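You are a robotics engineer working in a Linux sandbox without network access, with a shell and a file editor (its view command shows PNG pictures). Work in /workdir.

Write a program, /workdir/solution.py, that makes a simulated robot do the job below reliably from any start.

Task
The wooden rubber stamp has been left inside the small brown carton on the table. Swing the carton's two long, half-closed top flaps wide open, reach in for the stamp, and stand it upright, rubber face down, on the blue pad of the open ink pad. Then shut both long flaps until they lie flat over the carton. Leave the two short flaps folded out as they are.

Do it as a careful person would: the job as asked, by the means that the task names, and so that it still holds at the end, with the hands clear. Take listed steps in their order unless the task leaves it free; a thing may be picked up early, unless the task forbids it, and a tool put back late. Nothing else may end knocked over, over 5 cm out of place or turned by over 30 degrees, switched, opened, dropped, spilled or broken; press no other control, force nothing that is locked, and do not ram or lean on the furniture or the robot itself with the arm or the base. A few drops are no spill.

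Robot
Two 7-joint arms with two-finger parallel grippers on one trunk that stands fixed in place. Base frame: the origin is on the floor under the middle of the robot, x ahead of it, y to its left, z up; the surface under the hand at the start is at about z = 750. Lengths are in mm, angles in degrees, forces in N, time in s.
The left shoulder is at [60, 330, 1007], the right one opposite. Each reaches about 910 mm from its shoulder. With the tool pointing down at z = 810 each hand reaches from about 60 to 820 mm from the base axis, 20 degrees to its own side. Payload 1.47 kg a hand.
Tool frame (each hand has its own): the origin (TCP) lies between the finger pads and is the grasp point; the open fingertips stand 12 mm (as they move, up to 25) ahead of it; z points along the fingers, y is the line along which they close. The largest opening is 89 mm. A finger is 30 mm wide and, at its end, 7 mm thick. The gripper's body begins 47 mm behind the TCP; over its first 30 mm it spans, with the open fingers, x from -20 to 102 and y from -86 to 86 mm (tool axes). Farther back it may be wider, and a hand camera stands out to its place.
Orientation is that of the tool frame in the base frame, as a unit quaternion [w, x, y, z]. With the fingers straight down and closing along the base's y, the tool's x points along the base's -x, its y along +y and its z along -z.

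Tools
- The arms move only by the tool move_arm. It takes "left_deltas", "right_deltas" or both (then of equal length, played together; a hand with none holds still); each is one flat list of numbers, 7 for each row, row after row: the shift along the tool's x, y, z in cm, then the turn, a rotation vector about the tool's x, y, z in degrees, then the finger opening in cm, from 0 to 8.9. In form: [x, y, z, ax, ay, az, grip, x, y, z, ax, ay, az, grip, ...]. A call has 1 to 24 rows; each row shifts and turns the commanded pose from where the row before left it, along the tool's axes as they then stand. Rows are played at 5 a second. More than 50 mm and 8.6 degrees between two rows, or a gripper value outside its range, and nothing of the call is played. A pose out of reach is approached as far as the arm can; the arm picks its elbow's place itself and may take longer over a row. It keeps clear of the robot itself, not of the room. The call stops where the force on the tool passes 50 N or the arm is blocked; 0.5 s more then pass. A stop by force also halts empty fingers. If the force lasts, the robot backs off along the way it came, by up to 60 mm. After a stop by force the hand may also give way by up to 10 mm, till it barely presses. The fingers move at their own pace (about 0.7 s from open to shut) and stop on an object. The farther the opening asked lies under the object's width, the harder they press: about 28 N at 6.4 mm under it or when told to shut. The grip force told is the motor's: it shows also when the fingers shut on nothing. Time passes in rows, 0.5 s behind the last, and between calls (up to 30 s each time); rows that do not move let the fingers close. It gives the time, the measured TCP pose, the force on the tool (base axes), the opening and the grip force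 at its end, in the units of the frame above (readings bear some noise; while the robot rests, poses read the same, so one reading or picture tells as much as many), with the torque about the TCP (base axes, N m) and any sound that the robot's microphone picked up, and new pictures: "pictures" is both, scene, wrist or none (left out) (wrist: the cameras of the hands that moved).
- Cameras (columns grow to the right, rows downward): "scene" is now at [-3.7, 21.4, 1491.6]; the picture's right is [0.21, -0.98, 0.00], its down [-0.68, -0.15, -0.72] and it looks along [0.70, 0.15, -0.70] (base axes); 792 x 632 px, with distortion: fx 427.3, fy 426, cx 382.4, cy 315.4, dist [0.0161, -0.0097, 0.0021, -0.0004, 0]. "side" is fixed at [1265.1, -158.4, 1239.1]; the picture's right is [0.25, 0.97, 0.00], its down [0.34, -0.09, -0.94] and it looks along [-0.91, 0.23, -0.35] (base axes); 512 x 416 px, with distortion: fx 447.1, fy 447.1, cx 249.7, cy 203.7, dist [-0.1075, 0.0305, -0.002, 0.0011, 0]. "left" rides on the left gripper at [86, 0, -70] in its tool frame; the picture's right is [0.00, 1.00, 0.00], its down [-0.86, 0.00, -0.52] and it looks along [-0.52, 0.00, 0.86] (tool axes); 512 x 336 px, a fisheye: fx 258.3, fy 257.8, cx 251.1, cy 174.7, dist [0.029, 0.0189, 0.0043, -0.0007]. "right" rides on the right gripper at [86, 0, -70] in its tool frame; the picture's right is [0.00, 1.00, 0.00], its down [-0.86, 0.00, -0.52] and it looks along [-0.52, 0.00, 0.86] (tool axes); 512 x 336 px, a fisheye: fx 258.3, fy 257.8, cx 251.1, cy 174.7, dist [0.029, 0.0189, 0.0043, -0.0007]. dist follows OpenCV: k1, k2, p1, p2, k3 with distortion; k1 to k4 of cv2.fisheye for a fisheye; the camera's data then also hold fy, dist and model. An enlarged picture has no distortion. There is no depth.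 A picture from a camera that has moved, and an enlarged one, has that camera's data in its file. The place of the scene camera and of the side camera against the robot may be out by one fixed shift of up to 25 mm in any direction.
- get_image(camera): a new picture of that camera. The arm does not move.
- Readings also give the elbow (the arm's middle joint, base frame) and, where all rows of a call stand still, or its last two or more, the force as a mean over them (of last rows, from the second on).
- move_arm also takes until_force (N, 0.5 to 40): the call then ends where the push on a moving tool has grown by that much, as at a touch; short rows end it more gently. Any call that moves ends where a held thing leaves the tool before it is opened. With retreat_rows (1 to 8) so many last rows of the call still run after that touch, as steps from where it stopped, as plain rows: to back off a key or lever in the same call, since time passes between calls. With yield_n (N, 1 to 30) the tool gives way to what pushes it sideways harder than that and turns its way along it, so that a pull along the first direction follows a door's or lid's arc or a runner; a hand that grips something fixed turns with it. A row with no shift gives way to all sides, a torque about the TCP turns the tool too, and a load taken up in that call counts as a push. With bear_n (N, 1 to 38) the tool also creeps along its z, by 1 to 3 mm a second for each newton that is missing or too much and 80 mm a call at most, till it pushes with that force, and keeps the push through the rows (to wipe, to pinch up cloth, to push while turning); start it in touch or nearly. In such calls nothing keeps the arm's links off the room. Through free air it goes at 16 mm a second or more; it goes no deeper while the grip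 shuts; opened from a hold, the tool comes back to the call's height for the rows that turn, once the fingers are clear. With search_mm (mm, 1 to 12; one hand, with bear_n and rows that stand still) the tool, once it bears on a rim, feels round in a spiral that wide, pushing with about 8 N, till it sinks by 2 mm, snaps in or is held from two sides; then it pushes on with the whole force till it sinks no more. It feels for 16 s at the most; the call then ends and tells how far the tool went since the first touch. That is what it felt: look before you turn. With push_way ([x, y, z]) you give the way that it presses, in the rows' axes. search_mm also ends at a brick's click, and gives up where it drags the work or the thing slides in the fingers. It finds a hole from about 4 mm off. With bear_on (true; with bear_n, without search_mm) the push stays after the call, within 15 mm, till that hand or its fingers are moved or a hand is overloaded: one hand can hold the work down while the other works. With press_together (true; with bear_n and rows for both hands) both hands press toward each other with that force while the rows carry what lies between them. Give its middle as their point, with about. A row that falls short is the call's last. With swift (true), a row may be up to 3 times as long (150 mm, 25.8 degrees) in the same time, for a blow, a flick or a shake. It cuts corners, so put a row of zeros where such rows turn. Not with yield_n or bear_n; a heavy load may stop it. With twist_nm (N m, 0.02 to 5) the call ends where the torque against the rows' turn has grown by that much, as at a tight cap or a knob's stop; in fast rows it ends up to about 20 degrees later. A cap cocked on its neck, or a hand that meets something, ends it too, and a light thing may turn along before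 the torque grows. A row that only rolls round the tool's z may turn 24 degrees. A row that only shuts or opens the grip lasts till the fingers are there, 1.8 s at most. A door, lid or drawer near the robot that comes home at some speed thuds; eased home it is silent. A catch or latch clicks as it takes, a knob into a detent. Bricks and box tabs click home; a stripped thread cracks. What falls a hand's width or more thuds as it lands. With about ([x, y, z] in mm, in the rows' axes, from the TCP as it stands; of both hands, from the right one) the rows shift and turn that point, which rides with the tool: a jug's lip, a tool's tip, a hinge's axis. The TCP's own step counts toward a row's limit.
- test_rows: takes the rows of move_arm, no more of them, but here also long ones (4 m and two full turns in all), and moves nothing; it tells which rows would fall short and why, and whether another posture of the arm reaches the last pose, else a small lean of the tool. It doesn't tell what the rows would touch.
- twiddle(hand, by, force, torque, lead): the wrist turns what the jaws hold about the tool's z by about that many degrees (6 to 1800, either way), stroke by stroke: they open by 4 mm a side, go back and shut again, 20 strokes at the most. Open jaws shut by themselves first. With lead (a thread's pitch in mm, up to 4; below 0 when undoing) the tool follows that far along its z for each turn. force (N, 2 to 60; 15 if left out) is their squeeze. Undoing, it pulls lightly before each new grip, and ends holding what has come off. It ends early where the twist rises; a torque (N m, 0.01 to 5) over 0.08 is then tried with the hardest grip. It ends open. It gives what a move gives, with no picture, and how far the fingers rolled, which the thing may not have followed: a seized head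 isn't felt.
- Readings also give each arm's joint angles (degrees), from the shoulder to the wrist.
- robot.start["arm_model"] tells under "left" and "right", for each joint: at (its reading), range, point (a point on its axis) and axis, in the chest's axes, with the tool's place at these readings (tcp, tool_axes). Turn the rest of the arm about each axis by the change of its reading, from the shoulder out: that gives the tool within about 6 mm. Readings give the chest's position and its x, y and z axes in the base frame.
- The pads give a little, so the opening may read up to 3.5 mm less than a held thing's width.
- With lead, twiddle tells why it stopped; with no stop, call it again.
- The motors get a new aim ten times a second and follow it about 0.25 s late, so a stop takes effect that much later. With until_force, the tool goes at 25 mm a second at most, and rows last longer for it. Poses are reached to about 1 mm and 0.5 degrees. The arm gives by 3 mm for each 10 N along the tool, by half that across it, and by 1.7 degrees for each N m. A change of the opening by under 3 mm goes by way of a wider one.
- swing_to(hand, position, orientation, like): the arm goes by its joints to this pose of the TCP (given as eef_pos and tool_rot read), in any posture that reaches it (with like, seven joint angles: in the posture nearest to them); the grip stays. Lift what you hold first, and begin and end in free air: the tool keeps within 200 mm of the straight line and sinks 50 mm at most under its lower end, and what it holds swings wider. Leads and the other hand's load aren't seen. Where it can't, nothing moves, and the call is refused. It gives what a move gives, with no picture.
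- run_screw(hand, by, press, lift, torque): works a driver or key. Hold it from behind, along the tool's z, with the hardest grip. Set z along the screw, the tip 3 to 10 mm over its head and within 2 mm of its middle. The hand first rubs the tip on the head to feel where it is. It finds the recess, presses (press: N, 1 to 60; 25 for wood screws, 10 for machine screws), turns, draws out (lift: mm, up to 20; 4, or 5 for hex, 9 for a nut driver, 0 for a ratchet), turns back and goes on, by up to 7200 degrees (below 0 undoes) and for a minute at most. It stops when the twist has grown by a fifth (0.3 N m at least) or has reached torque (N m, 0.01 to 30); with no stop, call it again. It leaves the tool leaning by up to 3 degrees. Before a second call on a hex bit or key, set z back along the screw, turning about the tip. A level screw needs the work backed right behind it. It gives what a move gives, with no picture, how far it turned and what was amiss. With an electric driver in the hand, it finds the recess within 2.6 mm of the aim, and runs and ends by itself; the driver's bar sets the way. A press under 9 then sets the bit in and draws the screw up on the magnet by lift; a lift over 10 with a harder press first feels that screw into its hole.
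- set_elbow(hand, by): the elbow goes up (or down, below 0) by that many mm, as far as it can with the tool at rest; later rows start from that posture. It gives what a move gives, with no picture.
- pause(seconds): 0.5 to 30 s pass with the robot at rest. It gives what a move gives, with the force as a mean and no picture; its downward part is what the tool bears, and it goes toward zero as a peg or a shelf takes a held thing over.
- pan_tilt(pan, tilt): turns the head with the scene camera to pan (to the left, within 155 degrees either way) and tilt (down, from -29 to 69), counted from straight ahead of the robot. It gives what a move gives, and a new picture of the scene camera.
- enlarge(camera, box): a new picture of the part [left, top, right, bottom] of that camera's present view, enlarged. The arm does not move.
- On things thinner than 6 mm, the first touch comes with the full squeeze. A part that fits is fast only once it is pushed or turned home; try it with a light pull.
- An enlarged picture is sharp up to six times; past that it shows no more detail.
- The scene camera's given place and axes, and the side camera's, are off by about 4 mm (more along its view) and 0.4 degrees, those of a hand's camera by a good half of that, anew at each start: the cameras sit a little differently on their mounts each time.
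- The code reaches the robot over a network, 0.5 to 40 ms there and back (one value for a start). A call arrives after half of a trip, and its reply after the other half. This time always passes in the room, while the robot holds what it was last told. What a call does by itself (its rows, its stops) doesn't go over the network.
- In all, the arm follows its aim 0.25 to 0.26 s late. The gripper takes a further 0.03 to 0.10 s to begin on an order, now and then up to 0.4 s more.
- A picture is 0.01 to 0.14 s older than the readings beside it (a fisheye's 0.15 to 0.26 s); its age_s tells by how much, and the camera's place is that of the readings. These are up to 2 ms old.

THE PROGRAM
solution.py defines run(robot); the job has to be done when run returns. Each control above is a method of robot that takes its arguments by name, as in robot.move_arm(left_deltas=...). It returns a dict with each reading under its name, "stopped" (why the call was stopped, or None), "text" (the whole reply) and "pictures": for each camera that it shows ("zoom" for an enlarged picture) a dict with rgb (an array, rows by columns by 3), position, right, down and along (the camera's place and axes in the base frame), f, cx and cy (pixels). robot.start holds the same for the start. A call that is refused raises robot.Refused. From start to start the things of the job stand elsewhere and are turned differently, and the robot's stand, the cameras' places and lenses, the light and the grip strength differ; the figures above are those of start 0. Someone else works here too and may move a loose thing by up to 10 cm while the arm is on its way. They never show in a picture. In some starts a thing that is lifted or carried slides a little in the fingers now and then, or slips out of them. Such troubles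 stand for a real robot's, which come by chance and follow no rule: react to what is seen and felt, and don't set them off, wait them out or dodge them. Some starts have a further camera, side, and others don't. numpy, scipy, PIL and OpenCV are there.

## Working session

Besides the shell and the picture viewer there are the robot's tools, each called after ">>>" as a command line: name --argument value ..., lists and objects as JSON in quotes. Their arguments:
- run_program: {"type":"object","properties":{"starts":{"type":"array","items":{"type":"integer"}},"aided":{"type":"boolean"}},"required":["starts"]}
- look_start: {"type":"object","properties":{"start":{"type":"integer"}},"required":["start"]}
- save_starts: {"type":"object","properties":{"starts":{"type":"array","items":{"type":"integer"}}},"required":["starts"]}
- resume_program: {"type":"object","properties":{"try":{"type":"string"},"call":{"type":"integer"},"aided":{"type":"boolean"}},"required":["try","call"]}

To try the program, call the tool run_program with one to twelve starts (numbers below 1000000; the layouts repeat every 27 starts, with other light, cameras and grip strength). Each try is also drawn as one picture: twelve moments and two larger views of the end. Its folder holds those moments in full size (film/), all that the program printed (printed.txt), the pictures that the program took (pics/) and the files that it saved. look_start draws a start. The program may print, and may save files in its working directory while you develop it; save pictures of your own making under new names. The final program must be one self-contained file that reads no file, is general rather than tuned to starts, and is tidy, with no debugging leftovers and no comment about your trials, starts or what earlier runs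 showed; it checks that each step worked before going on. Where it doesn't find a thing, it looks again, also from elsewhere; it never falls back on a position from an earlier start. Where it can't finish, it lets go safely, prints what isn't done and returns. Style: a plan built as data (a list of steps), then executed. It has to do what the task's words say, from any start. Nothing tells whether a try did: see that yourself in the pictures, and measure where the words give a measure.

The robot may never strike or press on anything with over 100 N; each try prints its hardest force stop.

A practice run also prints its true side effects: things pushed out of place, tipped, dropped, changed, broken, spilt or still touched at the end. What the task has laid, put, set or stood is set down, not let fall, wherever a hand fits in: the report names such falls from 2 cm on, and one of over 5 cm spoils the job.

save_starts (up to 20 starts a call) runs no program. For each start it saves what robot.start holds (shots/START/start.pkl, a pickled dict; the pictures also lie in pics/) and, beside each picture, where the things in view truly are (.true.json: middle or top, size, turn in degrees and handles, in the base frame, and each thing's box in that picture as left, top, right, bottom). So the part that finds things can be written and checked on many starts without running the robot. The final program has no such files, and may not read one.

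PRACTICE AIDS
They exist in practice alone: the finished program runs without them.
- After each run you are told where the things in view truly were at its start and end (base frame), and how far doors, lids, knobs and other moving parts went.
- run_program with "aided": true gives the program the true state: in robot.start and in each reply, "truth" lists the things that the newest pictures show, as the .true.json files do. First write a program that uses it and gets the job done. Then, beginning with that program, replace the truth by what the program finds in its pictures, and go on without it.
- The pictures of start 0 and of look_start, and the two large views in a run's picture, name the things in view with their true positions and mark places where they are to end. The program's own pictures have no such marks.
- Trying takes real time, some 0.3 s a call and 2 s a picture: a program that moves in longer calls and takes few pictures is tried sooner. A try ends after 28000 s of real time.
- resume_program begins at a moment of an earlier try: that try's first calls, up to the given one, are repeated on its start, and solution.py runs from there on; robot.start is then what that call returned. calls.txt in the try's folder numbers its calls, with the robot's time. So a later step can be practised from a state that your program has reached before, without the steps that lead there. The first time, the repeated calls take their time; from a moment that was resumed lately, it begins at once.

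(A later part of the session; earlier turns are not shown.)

>>> run_program --starts '[540009,300012,837016,459102,154764,770014,742637,126309]'

```text
start 540009: the program ran to its end; ended at 288 s after 177 calls; force stops 0; side effects: none; picture: runs/033_start540009/film.png
truly, at the start (base frame, mm): small carton front flap middle [600.0, -99.0, 911.0], turned to 42.0 degrees (shut 0.0, open 170.0); small carton back flap middle [600.0, 19.0, 911.0], turned to 42.0 degrees (shut 0.0, open 170.0); rubber stamp middle [600.0, -40.0, 790.0], turned -90.0 degrees; ink pad top [742.0, 135.0, 764.0], turned 62.0 degrees; small carton left flap middle [435.0, -40.0, 880.0], turned to 170.0 degrees (shut 0.0, open 170.0); wire nippers middle [370.0, 285.0, 754.0], turned -94.0 degrees; blue nipper grip middle [404.0, 280.0, 754.0], turned to 22.0 degrees (shut 22.0, open 0.0); wire offcut middle [338.0, 345.0, 754.0], turned -80.0 degrees; notebook middle [403.0, 507.0, 903.0], turned -87.0 degrees; notebook middle [406.0, 511.0, 909.0], turned -86.0 degrees; notebook middle [401.0, 500.0, 890.0], turned -86.0 degrees; top blue notebook cover middle [406.0, 513.0, 912.0], turned to -0.0 degrees (shut 0.0, open 178.0); notebook middle [398.0, 505.0, 896.0], turned -86.0 degrees; notebook middle [401.0, 498.0, 883.0], turned -85.0 degrees; notebook middle [402.0, 495.0, 877.0], turned -85.0 degrees; notebook middle [403.0, 494.0, 870.0], turned -86.0 degrees
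truly, at the end (base frame, mm): small carton front flap middle [600.0, -88.0, 882.0], turned to -0.0 degrees (shut 0.0, open 170.0); small carton back flap middle [600.0, 4.0, 882.0], turned to -0.0 degrees (shut 0.0, open 170.0); rubber stamp middle [743.0, 134.0, 800.0], turned -118.0 degrees; ink pad top [742.0, 135.0, 764.0], turned 62.0 degrees; small carton right flap middle [765.0, -42.0, 880.0], turned to 170.0 degrees (shut 0.0, open 170.0); small carton left flap middle [435.0, -42.0, 880.0], turned to 170.0 degrees (shut 0.0, open 170.0); ink pad middle [710.0, 152.0, 758.0], turned 62.0 degrees; small carton middle [600.0, -42.0, 815.0], turned 0.0 degrees; wire nippers middle [657.0, -305.0, 754.0], turned 180.0 degrees; red nipper grip middle [654.0, -339.0, 754.0], turned to 22.0 degrees (shut 22.0, open 0.0); duster middle [768.0, 403.0, 754.0]; top pink notebook cover middle [675.0, -439.0, 783.0], turned to -0.0 degrees (shut 0.0, open 178.0); notebook middle [665.0, -441.0, 780.0], turned -90.0 degrees; notebook middle [666.0, -443.0, 773.0], turned -89.0 degrees; scrap tub middle [1040.0, 100.0, 779.0], turned -90.0 degrees; notebook middle [666.0, -442.0, 766.0], turned -90.0 degrees
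truly, parts that move: small carton front flap turns from 0 (shut) to 170 (open) degrees: 42 at the start, -0 to 166.4 on the way, -0 at the end; small carton back flap turns from 0 (shut) to 170 (open) degrees: 42 at the start, -0 to 165.5 on the way, -0 at the end; small carton left flap turns from 0 (shut) to 170 (open) degrees: 170 at the start, 170 to 170 on the way, 170 at the end; blue nipper grip turns from 22 (shut) to 0 (open) degrees: 22 at the start, 22 to 22 on the way, 22 at the end; top blue notebook cover turns from 0 (shut) to 178 (open) degrees: -0 at the start, -0 to -0 on the way, -0 at the end; small carton right flap turns from 0 (shut) to 170 (open) degrees: 170 at the start, 170 to 170 on the way, 170 at the end; red nipper grip turns from 22 (shut) to 0 (open) degrees: 22 at the start, 22 to 22 on the way, 22 at the end; top pink notebook cover turns from 0 (shut) to 178 (open) degrees: -0 at the start, -0 to -0 on the way, -0 at the end
Done.

start 300012: the program ran to its end; ended at 1795 s after 1132 calls; force stops 0; side effects: stamp tipped; picture: runs/033_start300012/film.png
truly, at the start (base frame, mm): small carton front flap middle [650.0, -149.0, 911.0], turned to 42.0 degrees (shut 0.0, open 170.0); small carton back flap middle [650.0, -31.0, 911.0], turned to 42.0 degrees (shut 0.0, open 170.0); rubber stamp middle [650.0, -90.0, 790.0], turned -90.0 degrees; ink pad top [633.0, 96.0, 764.0], turned -85.0 degrees; small carton left flap middle [485.0, -90.0, 880.0], turned to 170.0 degrees (shut 0.0, open 170.0); wire nippers middle [420.0, 235.0, 754.0], turned -94.0 degrees; blue nipper grip middle [454.0, 230.0, 754.0], turned to 22.0 degrees (shut 22.0, open 0.0); wire offcut middle [388.0, 295.0, 754.0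], turned -80.0 degrees; notebook middle [453.0, 457.0, 903.0], turned -87.0 degrees; notebook middle [448.0, 455.0, 896.0], turned -86.0 degrees; top blue notebook cover middle [456.0, 463.0, 912.0], turned to -0.0 degrees (shut 0.0, open 178.0); notebook middle [456.0, 461.0, 909.0], turned -86.0 degrees; notebook middle [451.0, 450.0, 890.0], turned -86.0 degrees; notebook middle [451.0, 448.0, 883.0], turned -85.0 degrees; notebook middle [452.0, 445.0, 877.0], turned -85.0 degrees; notebook middle [453.0, 444.0, 870.0], turned -86.0 degrees
truly, at the end (base frame, mm): small carton front flap middle [652.0, -173.0, 922.0], turned to 70.2 degrees (shut 0.0, open 170.0); small carton back flap middle [656.0, -21.0, 921.0], turned to 67.4 degrees (shut 0.0, open 170.0); rubber stamp middle [649.0, -515.0, 794.0], turned -7.0 degrees; ink pad top [633.0, 96.0, 764.0], turned -85.0 degrees; small carton left flap middle [489.0, -91.0, 880.0], turned to 169.8 degrees (shut 0.0, open 170.0); ink pad middle [669.0, 100.0, 758.0], turned -85.0 degrees; small carton middle [654.0, -96.0, 815.0], turned -2.0 degrees; small carton right flap middle [819.0, -101.0, 880.0], turned to 170.0 degrees (shut 0.0, open 170.0); blue nipper grip middle [454.0, 230.0, 754.0], turned to 22.0 degrees (shut 22.0, open 0.0); wire nippers middle [420.0, 235.0, 754.0], turned -94.0 degrees; wire nippers middle [707.0, -355.0, 754.0], turned 180.0 degrees; red nipper grip middle [704.0, -389.0, 754.0], turned to 22.0 degrees (shut 22.0, open 0.0); notebook middle [456.0, 461.0, 909.0], turned -86.0 degrees; notebook middle [451.0, 450.0, 890.0], turned -86.0 degrees; notebook middle [453.0, 457.0, 903.0], turned -87.0 degrees; top blue notebook cover middle [456.0, 463.0, 912.0], turned to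 -0.0 degrees (shut 0.0, open 178.0)
truly, parts that move: small carton front flap turns from 0 (shut) to 170 (open) degrees: 42 at the start, 41.9 to 167.2 on the way, 70.2 at the end; small carton back flap turns from 0 (shut) to 170 (open) degrees: 42 at the start, 42 to 170 on the way, 67.4 at the end; small carton left flap turns from 0 (shut) to 170 (open) degrees: 170 at the start, 169.8 to 170 on the way, 169.8 at the end; blue nipper grip turns from 22 (shut) to 0 (open) degrees: 22 at the start, 22 to 22 on the way, 22 at the end; top blue notebook cover turns from 0 (shut) to 178 (open) degrees: -0 at the start, -0 to -0 on the way, -0 at the end; small carton right flap turns from 0 (shut) to 170 (open) degrees: 170 at the start, 170 to 170 on the way, 170 at the end; red nipper grip turns from 22 (shut) to 0 (open) degrees: 22 at the start, 22 to 22 on the way, 22 at the end; top pink notebook cover turns from 0 (shut) to 178 (open) degrees: -0 at the start, -0 to -0 on the way, -0 at the end
stand the stamp on the ink pad: the stamp has slipped out
stand the stamp on the ink pad: there was nothing to bear on
stand the stamp on the ink pad: stopped in row 18 (right hand): the held thing left the tool; the commanded pose is now the measured one
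stand the stamp on the ink pad: the stamp isn't seen where it was
stand the stamp on the ink pad: the stamp isn't seen where it was
stand the stamp on the ink pad: stopped in row 4 (right hand): the force on the tool changed by as much as was asked; the commanded pose now lies on the row's line, as far along as the tool got
stand the stamp on the ink pad: stopped in row 4 (right hand): the force on the tool changed by as much as was asked; the commanded pose now lies on the row's line, as far along as the tool got
stand the stamp on the ink pad: the stamp isn't seen where it was
stand the stamp on the ink pad: the stamp isn't seen where it was
stand the stamp on the ink pad: the stamp isn't seen where it was
stand the stamp on the ink pad: stopped in row 4 (right hand): the force on the tool changed by as much as was asked; the commanded pose now lies on the row's line, as far along as the tool got
Not done: stand the stamp on the ink pad; shut both long flaps; leave the stamp standing on the ink pad.

start 837016: the program ran to its end; ended at 1713 s after 1163 calls; force stops 0; side effects: stamp tipped; stamp on the floor; picture: runs/033_start837016/film.png
truly, at the start (base frame, mm): small carton front flap middle [650.0, -149.0, 911.0], turned to 42.0 degrees (shut 0.0, open 170.0); small carton back flap middle [650.0, -31.0, 911.0], turned to 42.0 degrees (shut 0.0, open 170.0); rubber stamp middle [650.0, -90.0, 790.0], turned -90.0 degrees; ink pad top [585.0, 77.0, 764.0], turned -19.0 degrees; small carton left flap middle [485.0, -90.0, 880.0], turned to 170.0 degrees (shut 0.0, open 170.0); wire nippers middle [420.0, 235.0, 754.0], turned -94.0 degrees; top blue notebook cover middle [456.0, 463.0, 912.0], turned to -0.0 degrees (shut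 0.0, open 178.0); notebook middle [456.0, 461.0, 909.0], turned -86.0 degrees; notebook middle [453.0, 457.0, 903.0], turned -87.0 degrees; notebook middle [448.0, 455.0, 896.0], turned -86.0 degrees; notebook middle [451.0, 450.0, 890.0], turned -86.0 degrees; blue nipper grip middle [453.0, 230.0, 754.0], turned to 22.0 degrees (shut 22.0, open 0.0); notebook middle [451.0, 448.0, 883.0], turned -85.0 degrees; notebook middle [452.0, 445.0, 877.0], turned -85.0 degrees; notebook middle [453.0, 444.0, 870.0], turned -86.0 degrees; notebook middle [450.0, 440.0, 864.0], turned -86.0 degrees
truly, at the end (base frame, mm): small carton front flap middle [650.0, -163.0, 921.0], turned to 66.3 degrees (shut 0.0, open 170.0); small carton back flap middle [649.0, -12.0, 922.0], turned to 70.1 degrees (shut 0.0, open 170.0); rubber stamp middle [682.0, -263.0, 16.0], turned -21.0 degrees; ink pad top [585.0, 77.0, 764.0], turned -19.0 degrees; top blue notebook cover middle [456.0, 463.0, 912.0], turned to -0.0 degrees (shut 0.0, open 178.0); notebook middle [456.0, 461.0, 909.0], turned -86.0 degrees; notebook middle [453.0, 457.0, 903.0], turned -87.0 degrees; notebook middle [448.0, 455.0, 896.0], turned -86.0 degrees; notebook middle [451.0, 450.0, 890.0], turned -86.0 degrees; notebook middle [451.0, 448.0, 883.0], turned -85.0 degrees; notebook middle [452.0, 445.0, 877.0], turned -85.0 degrees; notebook middle [453.0, 444.0, 870.0], turned -86.0 degrees; notebook middle [450.0, 440.0, 864.0], turned -86.0 degrees; notebook middle [453.0, 439.0, 857.0], turned -85.0 degrees; notebook middle [450.0, 434.0, 851.0], turned -85.0 degrees; notebook middle [451.0, 434.0, 844.0], turned -86.0 degrees
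truly, parts that move: small carton front flap turns from 0 (shut) to 170 (open) degrees: 42 at the start, 41.9 to 165.2 on the way, 66.3 at the end; small carton back flap turns from 0 (shut) to 170 (open) degrees: 42 at the start, 42 to 165.9 on the way, 70.1 at the end; small carton left flap turns from 0 (shut) to 170 (open) degrees: 170 at the start, 170 to 170 on the way, 170 at the end; top blue notebook cover turns from 0 (shut) to 178 (open) degrees: -0 at the start, -0 to -0 on the way, -0 at the end; blue nipper grip turns from 22 (shut) to 0 (open) degrees: 22 at the start, 22 to 22 on the way, 22 at the end; small carton right flap turns from 0 (shut) to 170 (open) degrees: 170 at the start, 170 to 170 on the way, 170 at the end; red nipper grip turns from 22 (shut) to 0 (open) degrees: 22 at the start, 22 to 22 on the way, 22 at the end; top pink notebook cover turns from 0 (shut) to 178 (open) degrees: -0 at the start, -0 to -0 on the way, -0 at the end
stand the stamp on the ink pad: the stamp has slipped out
stand the stamp on the ink pad: stopped in row 1 (right hand): the held thing left the tool; the commanded pose is now the measured one
stand the stamp on the ink pad: there was nothing to bear on
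stand the stamp on the ink pad: there was nothing to bear on
stand the stamp on the ink pad: no hand has room to get at the stamp
stand the stamp on the ink pad: the stamp isn't seen
stand the stamp on the ink pad: the stamp isn't seen
stand the stamp on the ink pad: the stamp isn't seen
stand the stamp on the ink pad: there was nothing to bear on
stand the stamp on the ink pad: the stamp isn't seen
stand the stamp on the ink pad: there was nothing to bear on
stand the stamp on the ink pad: there was nothing to bear on
stand the stamp on the ink pad: there was nothing to bear on
stand the stamp on the ink pad: the stamp isn't seen
Not done: stand the stamp on the ink pad; shut both long flaps; leave the stamp standing on the ink pad.

start 459102: the program ran to its end; ended at 232 s after 148 calls; force stops 0; side effects: none; picture: runs/033_start459102/film.png
truly, at the start (base frame, mm): small carton front flap middle [650.0, -99.0, 911.0], turned to 42.0 degrees (shut 0.0, open 170.0); small carton back flap middle [650.0, 19.0, 911.0], turned to 42.0 degrees (shut 0.0, open 170.0); rubber stamp middle [650.0, -40.0, 790.0], turned -90.0 degrees; ink pad top [682.0, 162.0, 764.0], turned -86.0 degrees; small carton left flap middle [485.0, -40.0, 880.0], turned to 170.0 degrees (shut 0.0, open 170.0)
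truly, at the end (base frame, mm): small carton front flap middle [650.0, -87.0, 882.0], turned to -0.0 degrees (shut 0.0, open 170.0); small carton back flap middle [650.0, 5.0, 882.0], turned to -0.0 degrees (shut 0.0, open 170.0); rubber stamp middle [686.0, 163.0, 800.0], turned -84.0 degrees; ink pad top [682.0, 162.0, 764.0], turned -86.0 degrees; small carton left flap middle [485.0, -42.0, 880.0], turned to 170.0 degrees (shut 0.0, open 170.0); ink pad middle [718.0, 165.0, 758.0], turned -86.0 degrees; small carton right flap middle [815.0, -41.0, 880.0], turned to 170.0 degrees (shut 0.0, open 170.0); small carton middle [650.0, -41.0, 815.0], turned 0.0 degrees; blue nipper grip middle [454.0, 280.0, 754.0], turned to 22.0 degrees (shut 22.0, open 0.0); wire nippers middle [707.0, -305.0, 754.0], turned 180.0 degrees; wire nippers middle [420.0, 285.0, 754.0], turned -94.0 degrees; red nipper grip middle [704.0, -339.0, 754.0], turned to 22.0 degrees (shut 22.0, open 0.0); duster middle [818.0, 403.0, 754.0]; notebook middle [456.0, 511.0, 909.0], turned -86.0 degrees; top blue notebook cover middle [456.0, 513.0, 912.0], turned to -0.0 degrees (shut 0.0, open 178.0); notebook middle [453.0, 507.0, 903.0], turned -87.0 degrees
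truly, parts that move: small carton front flap turns from 0 (shut) to 170 (open) degrees: 42 at the start, -0 to 166 on the way, -0 at the end; small carton back flap turns from 0 (shut) to 170 (open) degrees: 42 at the start, -0 to 166.1 on the way, -0 at the end; small carton left flap turns from 0 (shut) to 170 (open) degrees: 170 at the start, 170 to 170 on the way, 170 at the end; top blue notebook cover turns from 0 (shut) to 178 (open) degrees: -0 at the start, -0 to -0 on the way, -0 at the end; small carton right flap turns from 0 (shut) to 170 (open) degrees: 170 at the start, 170 to 170 on the way, 170 at the end; blue nipper grip turns from 22 (shut) to 0 (open) degrees: 22 at the start, 22 to 22 on the way, 22 at the end; red nipper grip turns from 22 (shut) to 0 (open) degrees: 22 at the start, 22 to 22 on the way, 22 at the end; top pink notebook cover turns from 0 (shut) to 178 (open) degrees: -0 at the start, -0 to -0 on the way, -0 at the end
Done.

start 154764: the program ran to its end; ended at 226 s after 148 calls; force stops 0; side effects: none; picture: runs/033_start154764/film.png
truly, at the start (base frame, mm): small carton front flap middle [650.0, -149.0, 911.0], turned to 42.0 degrees (shut 0.0, open 170.0); small carton back flap middle [650.0, -31.0, 911.0], turned to 42.0 degrees (shut 0.0, open 170.0); rubber stamp middle [650.0, -90.0, 790.0], turned -90.0 degrees; ink pad top [663.0, 356.0, 764.0], turned 11.0 degrees; small carton left flap middle [485.0, -90.0, 880.0], turned to 170.0 degrees (shut 0.0, open 170.0); wire nippers middle [420.0, 235.0, 754.0], turned -94.0 degrees; blue nipper grip middle [453.0, 230.0, 754.0], turned to 22.0 degrees (shut 22.0, open 0.0); notebook middle [453.0, 457.0, 903.0], turned -87.0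 degrees; top blue notebook cover middle [456.0, 463.0, 912.0], turned to -0.0 degrees (shut 0.0, open 178.0); notebook middle [456.0, 461.0, 909.0], turned -86.0 degrees; notebook middle [448.0, 455.0, 896.0], turned -86.0 degrees; notebook middle [451.0, 450.0, 890.0], turned -86.0 degrees; notebook middle [451.0, 448.0, 883.0], turned -85.0 degrees; notebook middle [452.0, 445.0, 877.0], turned -85.0 degrees; notebook middle [453.0, 444.0, 870.0], turned -86.0 degrees; notebook middle [450.0, 440.0, 864.0], turned -86.0 degrees
truly, at the end (base frame, mm): small carton front flap middle [651.0, -136.0, 882.0], turned to -0.0 degrees (shut 0.0, open 170.0); small carton back flap middle [650.0, -44.0, 882.0], turned to -0.0 degrees (shut 0.0, open 170.0); rubber stamp middle [666.0, 358.0, 800.0], turned -172.0 degrees; ink pad top [663.0, 356.0, 764.0], turned 11.0 degrees; top blue notebook cover middle [456.0, 463.0, 912.0], turned to -0.0 degrees (shut 0.0, open 178.0); notebook middle [456.0, 461.0, 909.0], turned -86.0 degrees; notebook middle [453.0, 457.0, 903.0], turned -87.0 degrees; notebook middle [448.0, 455.0, 896.0], turned -86.0 degrees; notebook middle [724.0, 573.0, 948.0], turned -93.0 degrees; notebook middle [451.0, 450.0, 890.0], turned -86.0 degrees; top purple notebook cover middle [724.0, 575.0, 951.0], turned to -0.0 degrees (shut 0.0, open 178.0); notebook middle [451.0, 448.0, 883.0], turned -85.0 degrees; notebook middle [452.0, 445.0, 877.0], turned -85.0 degrees; notebook middle [725.0, 574.0, 935.0], turned -91.0 degrees; notebook middle [453.0, 444.0, 870.0], turned -86.0 degrees; notebook middle [724.0, 583.0, 942.0], turned 87.0 degrees
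truly, parts that move: small carton front flap turns from 0 (shut) to 170 (open) degrees: 42 at the start, -0 to 164.5 on the way, -0 at the end; small carton back flap turns from 0 (shut) to 170 (open) degrees: 42 at the start, -0 to 165.9 on the way, -0 at the end; small carton left flap turns from 0 (shut) to 170 (open) degrees: 170 at the start, 170 to 170 on the way, 170 at the end; blue nipper grip turns from 22 (shut) to 0 (open) degrees: 22 at the start, 22 to 22 on the way, 22 at the end; top blue notebook cover turns from 0 (shut) to 178 (open) degrees: -0 at the start, -0 to -0 on the way, -0 at the end; small carton right flap turns from 0 (shut) to 170 (open) degrees: 170 at the start, 170 to 170 on the way, 170 at the end; red nipper grip turns from 22 (shut) to 0 (open) degrees: 22 at the start, 22 to 22 on the way, 22 at the end; top pink notebook cover turns from 0 (shut) to 178 (open) degrees: -0 at the start, -0 to -0 on the way, -0 at the end
Done.

start 770014: the program ran to its end; ended at 221 s after 151 calls; force stops 0; side effects: none; picture: runs/033_start770014/film.png
truly, at the start (base frame, mm): small carton front flap middle [600.0, -99.0, 911.0], turned to 42.0 degrees (shut 0.0, open 170.0); small carton back flap middle [600.0, 19.0, 911.0], turned to 42.0 degrees (shut 0.0, open 170.0); rubber stamp middle [600.0, -40.0, 790.0], turned -90.0 degrees; ink pad top [680.0, 250.0, 764.0], turned -118.0 degrees; small carton left flap middle [435.0, -40.0, 880.0], turned to 170.0 degrees (shut 0.0, open 170.0); wire nippers middle [370.0, 285.0, 754.0], turned -94.0 degrees; blue nipper grip middle [404.0, 280.0, 754.0], turned to 22.0 degrees (shut 22.0, open 0.0); small carton middle [600.0, -40.0, 815.0], turned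 0.0 degrees; notebook middle [401.0, 500.0, 890.0], turned -86.0 degrees; notebook middle [403.0, 507.0, 903.0], turned -87.0 degrees; notebook middle [406.0, 511.0, 909.0], turned -86.0 degrees; notebook middle [398.0, 505.0, 896.0], turned -86.0 degrees; top blue notebook cover middle [406.0, 513.0, 912.0], turned to -0.0 degrees (shut 0.0, open 178.0); notebook middle [401.0, 498.0, 883.0], turned -85.0 degrees; notebook middle [402.0, 495.0, 877.0], turned -85.0 degrees; notebook middle [403.0, 494.0, 870.0], turned -86.0 degrees
truly, at the end (base frame, mm): small carton front flap middle [601.0, -85.0, 882.0], turned to -0.0 degrees (shut 0.0, open 170.0); small carton back flap middle [600.0, 7.0, 882.0], turned to -0.0 degrees (shut 0.0, open 170.0); rubber stamp middle [680.0, 252.0, 800.0], turned -118.0 degrees; ink pad top [680.0, 250.0, 764.0], turned -118.0 degrees; small carton left flap middle [436.0, -40.0, 880.0], turned to 170.0 degrees (shut 0.0, open 170.0); ink pad middle [712.0, 233.0, 758.0], turned -118.0 degrees; small carton middle [601.0, -39.0, 815.0], turned 0.0 degrees; duster middle [768.0, 403.0, 754.0]; small carton right flap middle [765.0, -38.0, 880.0], turned to 170.0 degrees (shut 0.0, open 170.0); notebook middle [406.0, 511.0, 909.0], turned -86.0 degrees; top blue notebook cover middle [406.0, 513.0, 912.0], turned to -0.0 degrees (shut 0.0, open 178.0); notebook middle [403.0, 507.0, 903.0], turned -87.0 degrees; wire nippers middle [657.0, -305.0, 754.0], turned 180.0 degrees; blue nipper grip middle [404.0, 280.0, 754.0], turned to 22.0 degrees (shut 22.0, open 0.0); notebook middle [401.0, 500.0, 890.0], turned -86.0 degrees; notebook middle [402.0, 495.0, 877.0], turned -85.0 degrees
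truly, parts that move: small carton front flap turns from 0 (shut) to 170 (open) degrees: 42 at the start, -0 to 166.2 on the way, -0 at the end; small carton back flap turns from 0 (shut) to 170 (open) degrees: 42 at the start, -0 to 166.1 on the way, -0 at the end; small carton left flap turns from 0 (shut) to 170 (open) degrees: 170 at the start, 170 to 170 on the way, 170 at the end; blue nipper grip turns from 22 (shut) to 0 (open) degrees: 22 at the start, 22 to 22 on the way, 22 at the end; top blue notebook cover turns from 0 (shut) to 178 (open) degrees: -0 at the start, -0 to -0 on the way, -0 at the end; small carton right flap turns from 0 (shut) to 170 (open) degrees: 170 at the start, 170 to 170 on the way, 170 at the end; red nipper grip turns from 22 (shut) to 0 (open) degrees: 22 at the start, 22 to 22 on the way, 22 at the end; top pink notebook cover turns from 0 (shut) to 178 (open) degrees: -0 at the start, -0 to -0 on the way, -0 at the end
Done.

start 742637: the program ran to its end; ended at 221 s after 148 calls; force stops 0; side effects: none; picture: runs/033_start742637/film.png
truly, at the start (base frame, mm): small carton front flap middle [600.0, -149.0, 911.0], turned to 42.0 degrees (shut 0.0, open 170.0); small carton back flap middle [600.0, -31.0, 911.0], turned to 42.0 degrees (shut 0.0, open 170.0); rubber stamp middle [600.0, -90.0, 790.0], turned -90.0 degrees; ink pad top [511.0, 248.0, 764.0], turned -117.0 degrees; small carton left flap middle [435.0, -90.0, 880.0], turned to 170.0 degrees (shut 0.0, open 170.0); wire nippers middle [370.0, 235.0, 754.0], turned -94.0 degrees; blue nipper grip middle [403.0, 230.0, 754.0], turned to 22.0 degrees (shut 22.0, open 0.0); notebook middle [403.0, 457.0, 903.0], turned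 -87.0 degrees; notebook middle [406.0, 461.0, 909.0], turned -86.0 degrees; top blue notebook cover middle [406.0, 463.0, 912.0], turned to -0.0 degrees (shut 0.0, open 178.0); notebook middle [401.0, 450.0, 890.0], turned -86.0 degrees; notebook middle [398.0, 455.0, 896.0], turned -86.0 degrees; notebook middle [401.0, 448.0, 883.0], turned -85.0 degrees; notebook middle [402.0, 445.0, 877.0], turned -85.0 degrees; ink pad middle [543.0, 231.0, 758.0], turned -117.0 degrees; notebook middle [403.0, 444.0, 870.0], turned -86.0 degrees
truly, at the end (base frame, mm): small carton front flap middle [600.0, -134.0, 882.0], turned to -0.0 degrees (shut 0.0, open 170.0); small carton back flap middle [600.0, -42.0, 882.0], turned to -0.0 degrees (shut 0.0, open 170.0); rubber stamp middle [509.0, 248.0, 800.0], turned -117.0 degrees; ink pad top [510.0, 248.0, 764.0], turned -117.0 degrees; top blue notebook cover middle [406.0, 463.0, 912.0], turned to -0.0 degrees (shut 0.0, open 178.0); notebook middle [406.0, 461.0, 909.0], turned -86.0 degrees; notebook middle [403.0, 457.0, 903.0], turned -87.0 degrees; notebook middle [401.0, 450.0, 890.0], turned -86.0 degrees; notebook middle [398.0, 455.0, 896.0], turned -86.0 degrees; notebook middle [401.0, 448.0, 883.0], turned -85.0 degrees; notebook middle [402.0, 445.0, 877.0], turned -85.0 degrees; small carton left flap middle [435.0, -87.0, 880.0], turned to 170.0 degrees (shut 0.0, open 170.0); notebook middle [403.0, 444.0, 870.0], turned -86.0 degrees; notebook middle [400.0, 440.0, 864.0], turned -86.0 degrees; notebook middle [403.0, 439.0, 857.0], turned -85.0 degrees; notebook middle [400.0, 434.0, 851.0], turned -85.0 degrees
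truly, parts that move: small carton front flap turns from 0 (shut) to 170 (open) degrees: 42 at the start, -0 to 165.9 on the way, -0 at the end; small carton back flap turns from 0 (shut) to 170 (open) degrees: 42 at the start, -0 to 166.4 on the way, -0 at the end; small carton left flap turns from 0 (shut) to 170 (open) degrees: 170 at the start, 170 to 170 on the way, 170 at the end; blue nipper grip turns from 22 (shut) to 0 (open) degrees: 22 at the start, 22 to 22 on the way, 22 at the end; top blue notebook cover turns from 0 (shut) to 178 (open) degrees: -0 at the start, -0 to -0 on the way, -0 at the end; small carton right flap turns from 0 (shut) to 170 (open) degrees: 170 at the start, 170 to 170 on the way, 170 at the end; red nipper grip turns from 22 (shut) to 0 (open) degrees: 22 at the start, 22 to 22 on the way, 22 at the end; top pink notebook cover turns from 0 (shut) to 178 (open) degrees: -0 at the start, -0 to -0 on the way, -0 at the end
Done.

start 126309: the program ran to its end; ended at 243 s after 151 calls; force stops 0; side effects: none; picture: runs/033_start126309/film.png
truly, at the start (base frame, mm): small carton front flap middle [650.0, -99.0, 911.0], turned to 42.0 degrees (shut 0.0, open 170.0); small carton back flap middle [650.0, 19.0, 911.0], turned to 42.0 degrees (shut 0.0, open 170.0); rubber stamp middle [650.0, -40.0, 790.0], turned -90.0 degrees; ink pad top [736.0, 177.0, 764.0], turned 116.0 degrees; small carton left flap middle [485.0, -40.0, 880.0], turned to 170.0 degrees (shut 0.0, open 170.0); wire nippers middle [420.0, 285.0, 754.0], turned -94.0 degrees; blue nipper grip middle [454.0, 280.0, 754.0], turned to 22.0 degrees (shut 22.0, open 0.0); notebook middle [453.0, 507.0, 903.0], turned -87.0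 degrees; notebook middle [451.0, 500.0, 890.0], turned -86.0 degrees; notebook middle [448.0, 505.0, 896.0], turned -86.0 degrees; notebook middle [456.0, 511.0, 909.0], turned -86.0 degrees; top blue notebook cover middle [456.0, 513.0, 912.0], turned to -0.0 degrees (shut 0.0, open 178.0); notebook middle [451.0, 498.0, 883.0], turned -85.0 degrees; notebook middle [452.0, 495.0, 877.0], turned -85.0 degrees; notebook middle [453.0, 494.0, 870.0], turned -86.0 degrees; notebook middle [451.0, 490.0, 864.0], turned -86.0 degrees
truly, at the end (base frame, mm): small carton front flap middle [650.0, -86.0, 882.0], turned to -0.0 degrees (shut 0.0, open 170.0); small carton back flap middle [650.0, 6.0, 882.0], turned to -0.0 degrees (shut 0.0, open 170.0); rubber stamp middle [739.0, 180.0, 800.0], turned -72.0 degrees; ink pad top [736.0, 177.0, 764.0], turned 116.0 degrees; small carton left flap middle [485.0, -40.0, 880.0], turned to 170.0 degrees (shut 0.0, open 170.0); ink pad middle [704.0, 161.0, 758.0], turned 116.0 degrees; small carton right flap middle [815.0, -40.0, 880.0], turned to 170.0 degrees (shut 0.0, open 170.0); small carton middle [650.0, -40.0, 815.0], turned 0.0 degrees; wire nippers middle [707.0, -305.0, 754.0], turned 180.0 degrees; duster middle [818.0, 403.0, 754.0]; red nipper grip middle [704.0, -339.0, 754.0], turned to 22.0 degrees (shut 22.0, open 0.0); blue nipper grip middle [454.0, 280.0, 754.0], turned to 22.0 degrees (shut 22.0, open 0.0); wire nippers middle [420.0, 285.0, 754.0], turned -94.0 degrees; top pink notebook cover middle [725.0, -439.0, 783.0], turned to -0.0 degrees (shut 0.0, open 178.0); notebook middle [456.0, 511.0, 909.0], turned -86.0 degrees; notebook middle [715.0, -441.0, 780.0], turned -90.0 degrees
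truly, parts that move: small carton front flap turns from 0 (shut) to 170 (open) degrees: 42 at the start, -0 to 166.8 on the way, -0 at the end; small carton back flap turns from 0 (shut) to 170 (open) degrees: 42 at the start, -0 to 166.3 on the way, -0 at the end; small carton left flap turns from 0 (shut) to 170 (open) degrees: 170 at the start, 170 to 170 on the way, 170 at the end; blue nipper grip turns from 22 (shut) to 0 (open) degrees: 22 at the start, 22 to 22 on the way, 22 at the end; top blue notebook cover turns from 0 (shut) to 178 (open) degrees: -0 at the start, -0 to -0 on the way, -0 at the end; small carton right flap turns from 0 (shut) to 170 (open) degrees: 170 at the start, 170 to 170 on the way, 170 at the end; red nipper grip turns from 22 (shut) to 0 (open) degrees: 22 at the start, 22 to 22 on the way, 22 at the end; top pink notebook cover turns from 0 (shut) to 178 (open) degrees: -0 at the start, -0 to -0 on the way, -0 at the end
Done.
```

```bash
cd /workdir; ls; ls runs | tail -30; wc -l solution.py dev/src/*
```

```text
dev
pics
runs
shots
solution.py
start0
029_start1104
029_start1105
029_start1106
030_start1
030_start1099
030_start13
030_start15
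030_start20
030_start24
030_start5
030_start9
031_start10
031_start22
031_start3
031_start5
031_start7
031_start9
032_start10
032_start18
032_start24
032_start36
032_start43
033_start126309
033_start154764
033_start300012
033_start459102
033_start540009
033_start742637
033_start770014
033_start837016
  1829 solution.py
   289 dev/src/1_shapes.py
   541 dev/src/2_vision.py
   325 dev/src/3_planning.py
   182 dev/src/4_robot.py
   492 dev/src/5_steps.py
  3658 total
```

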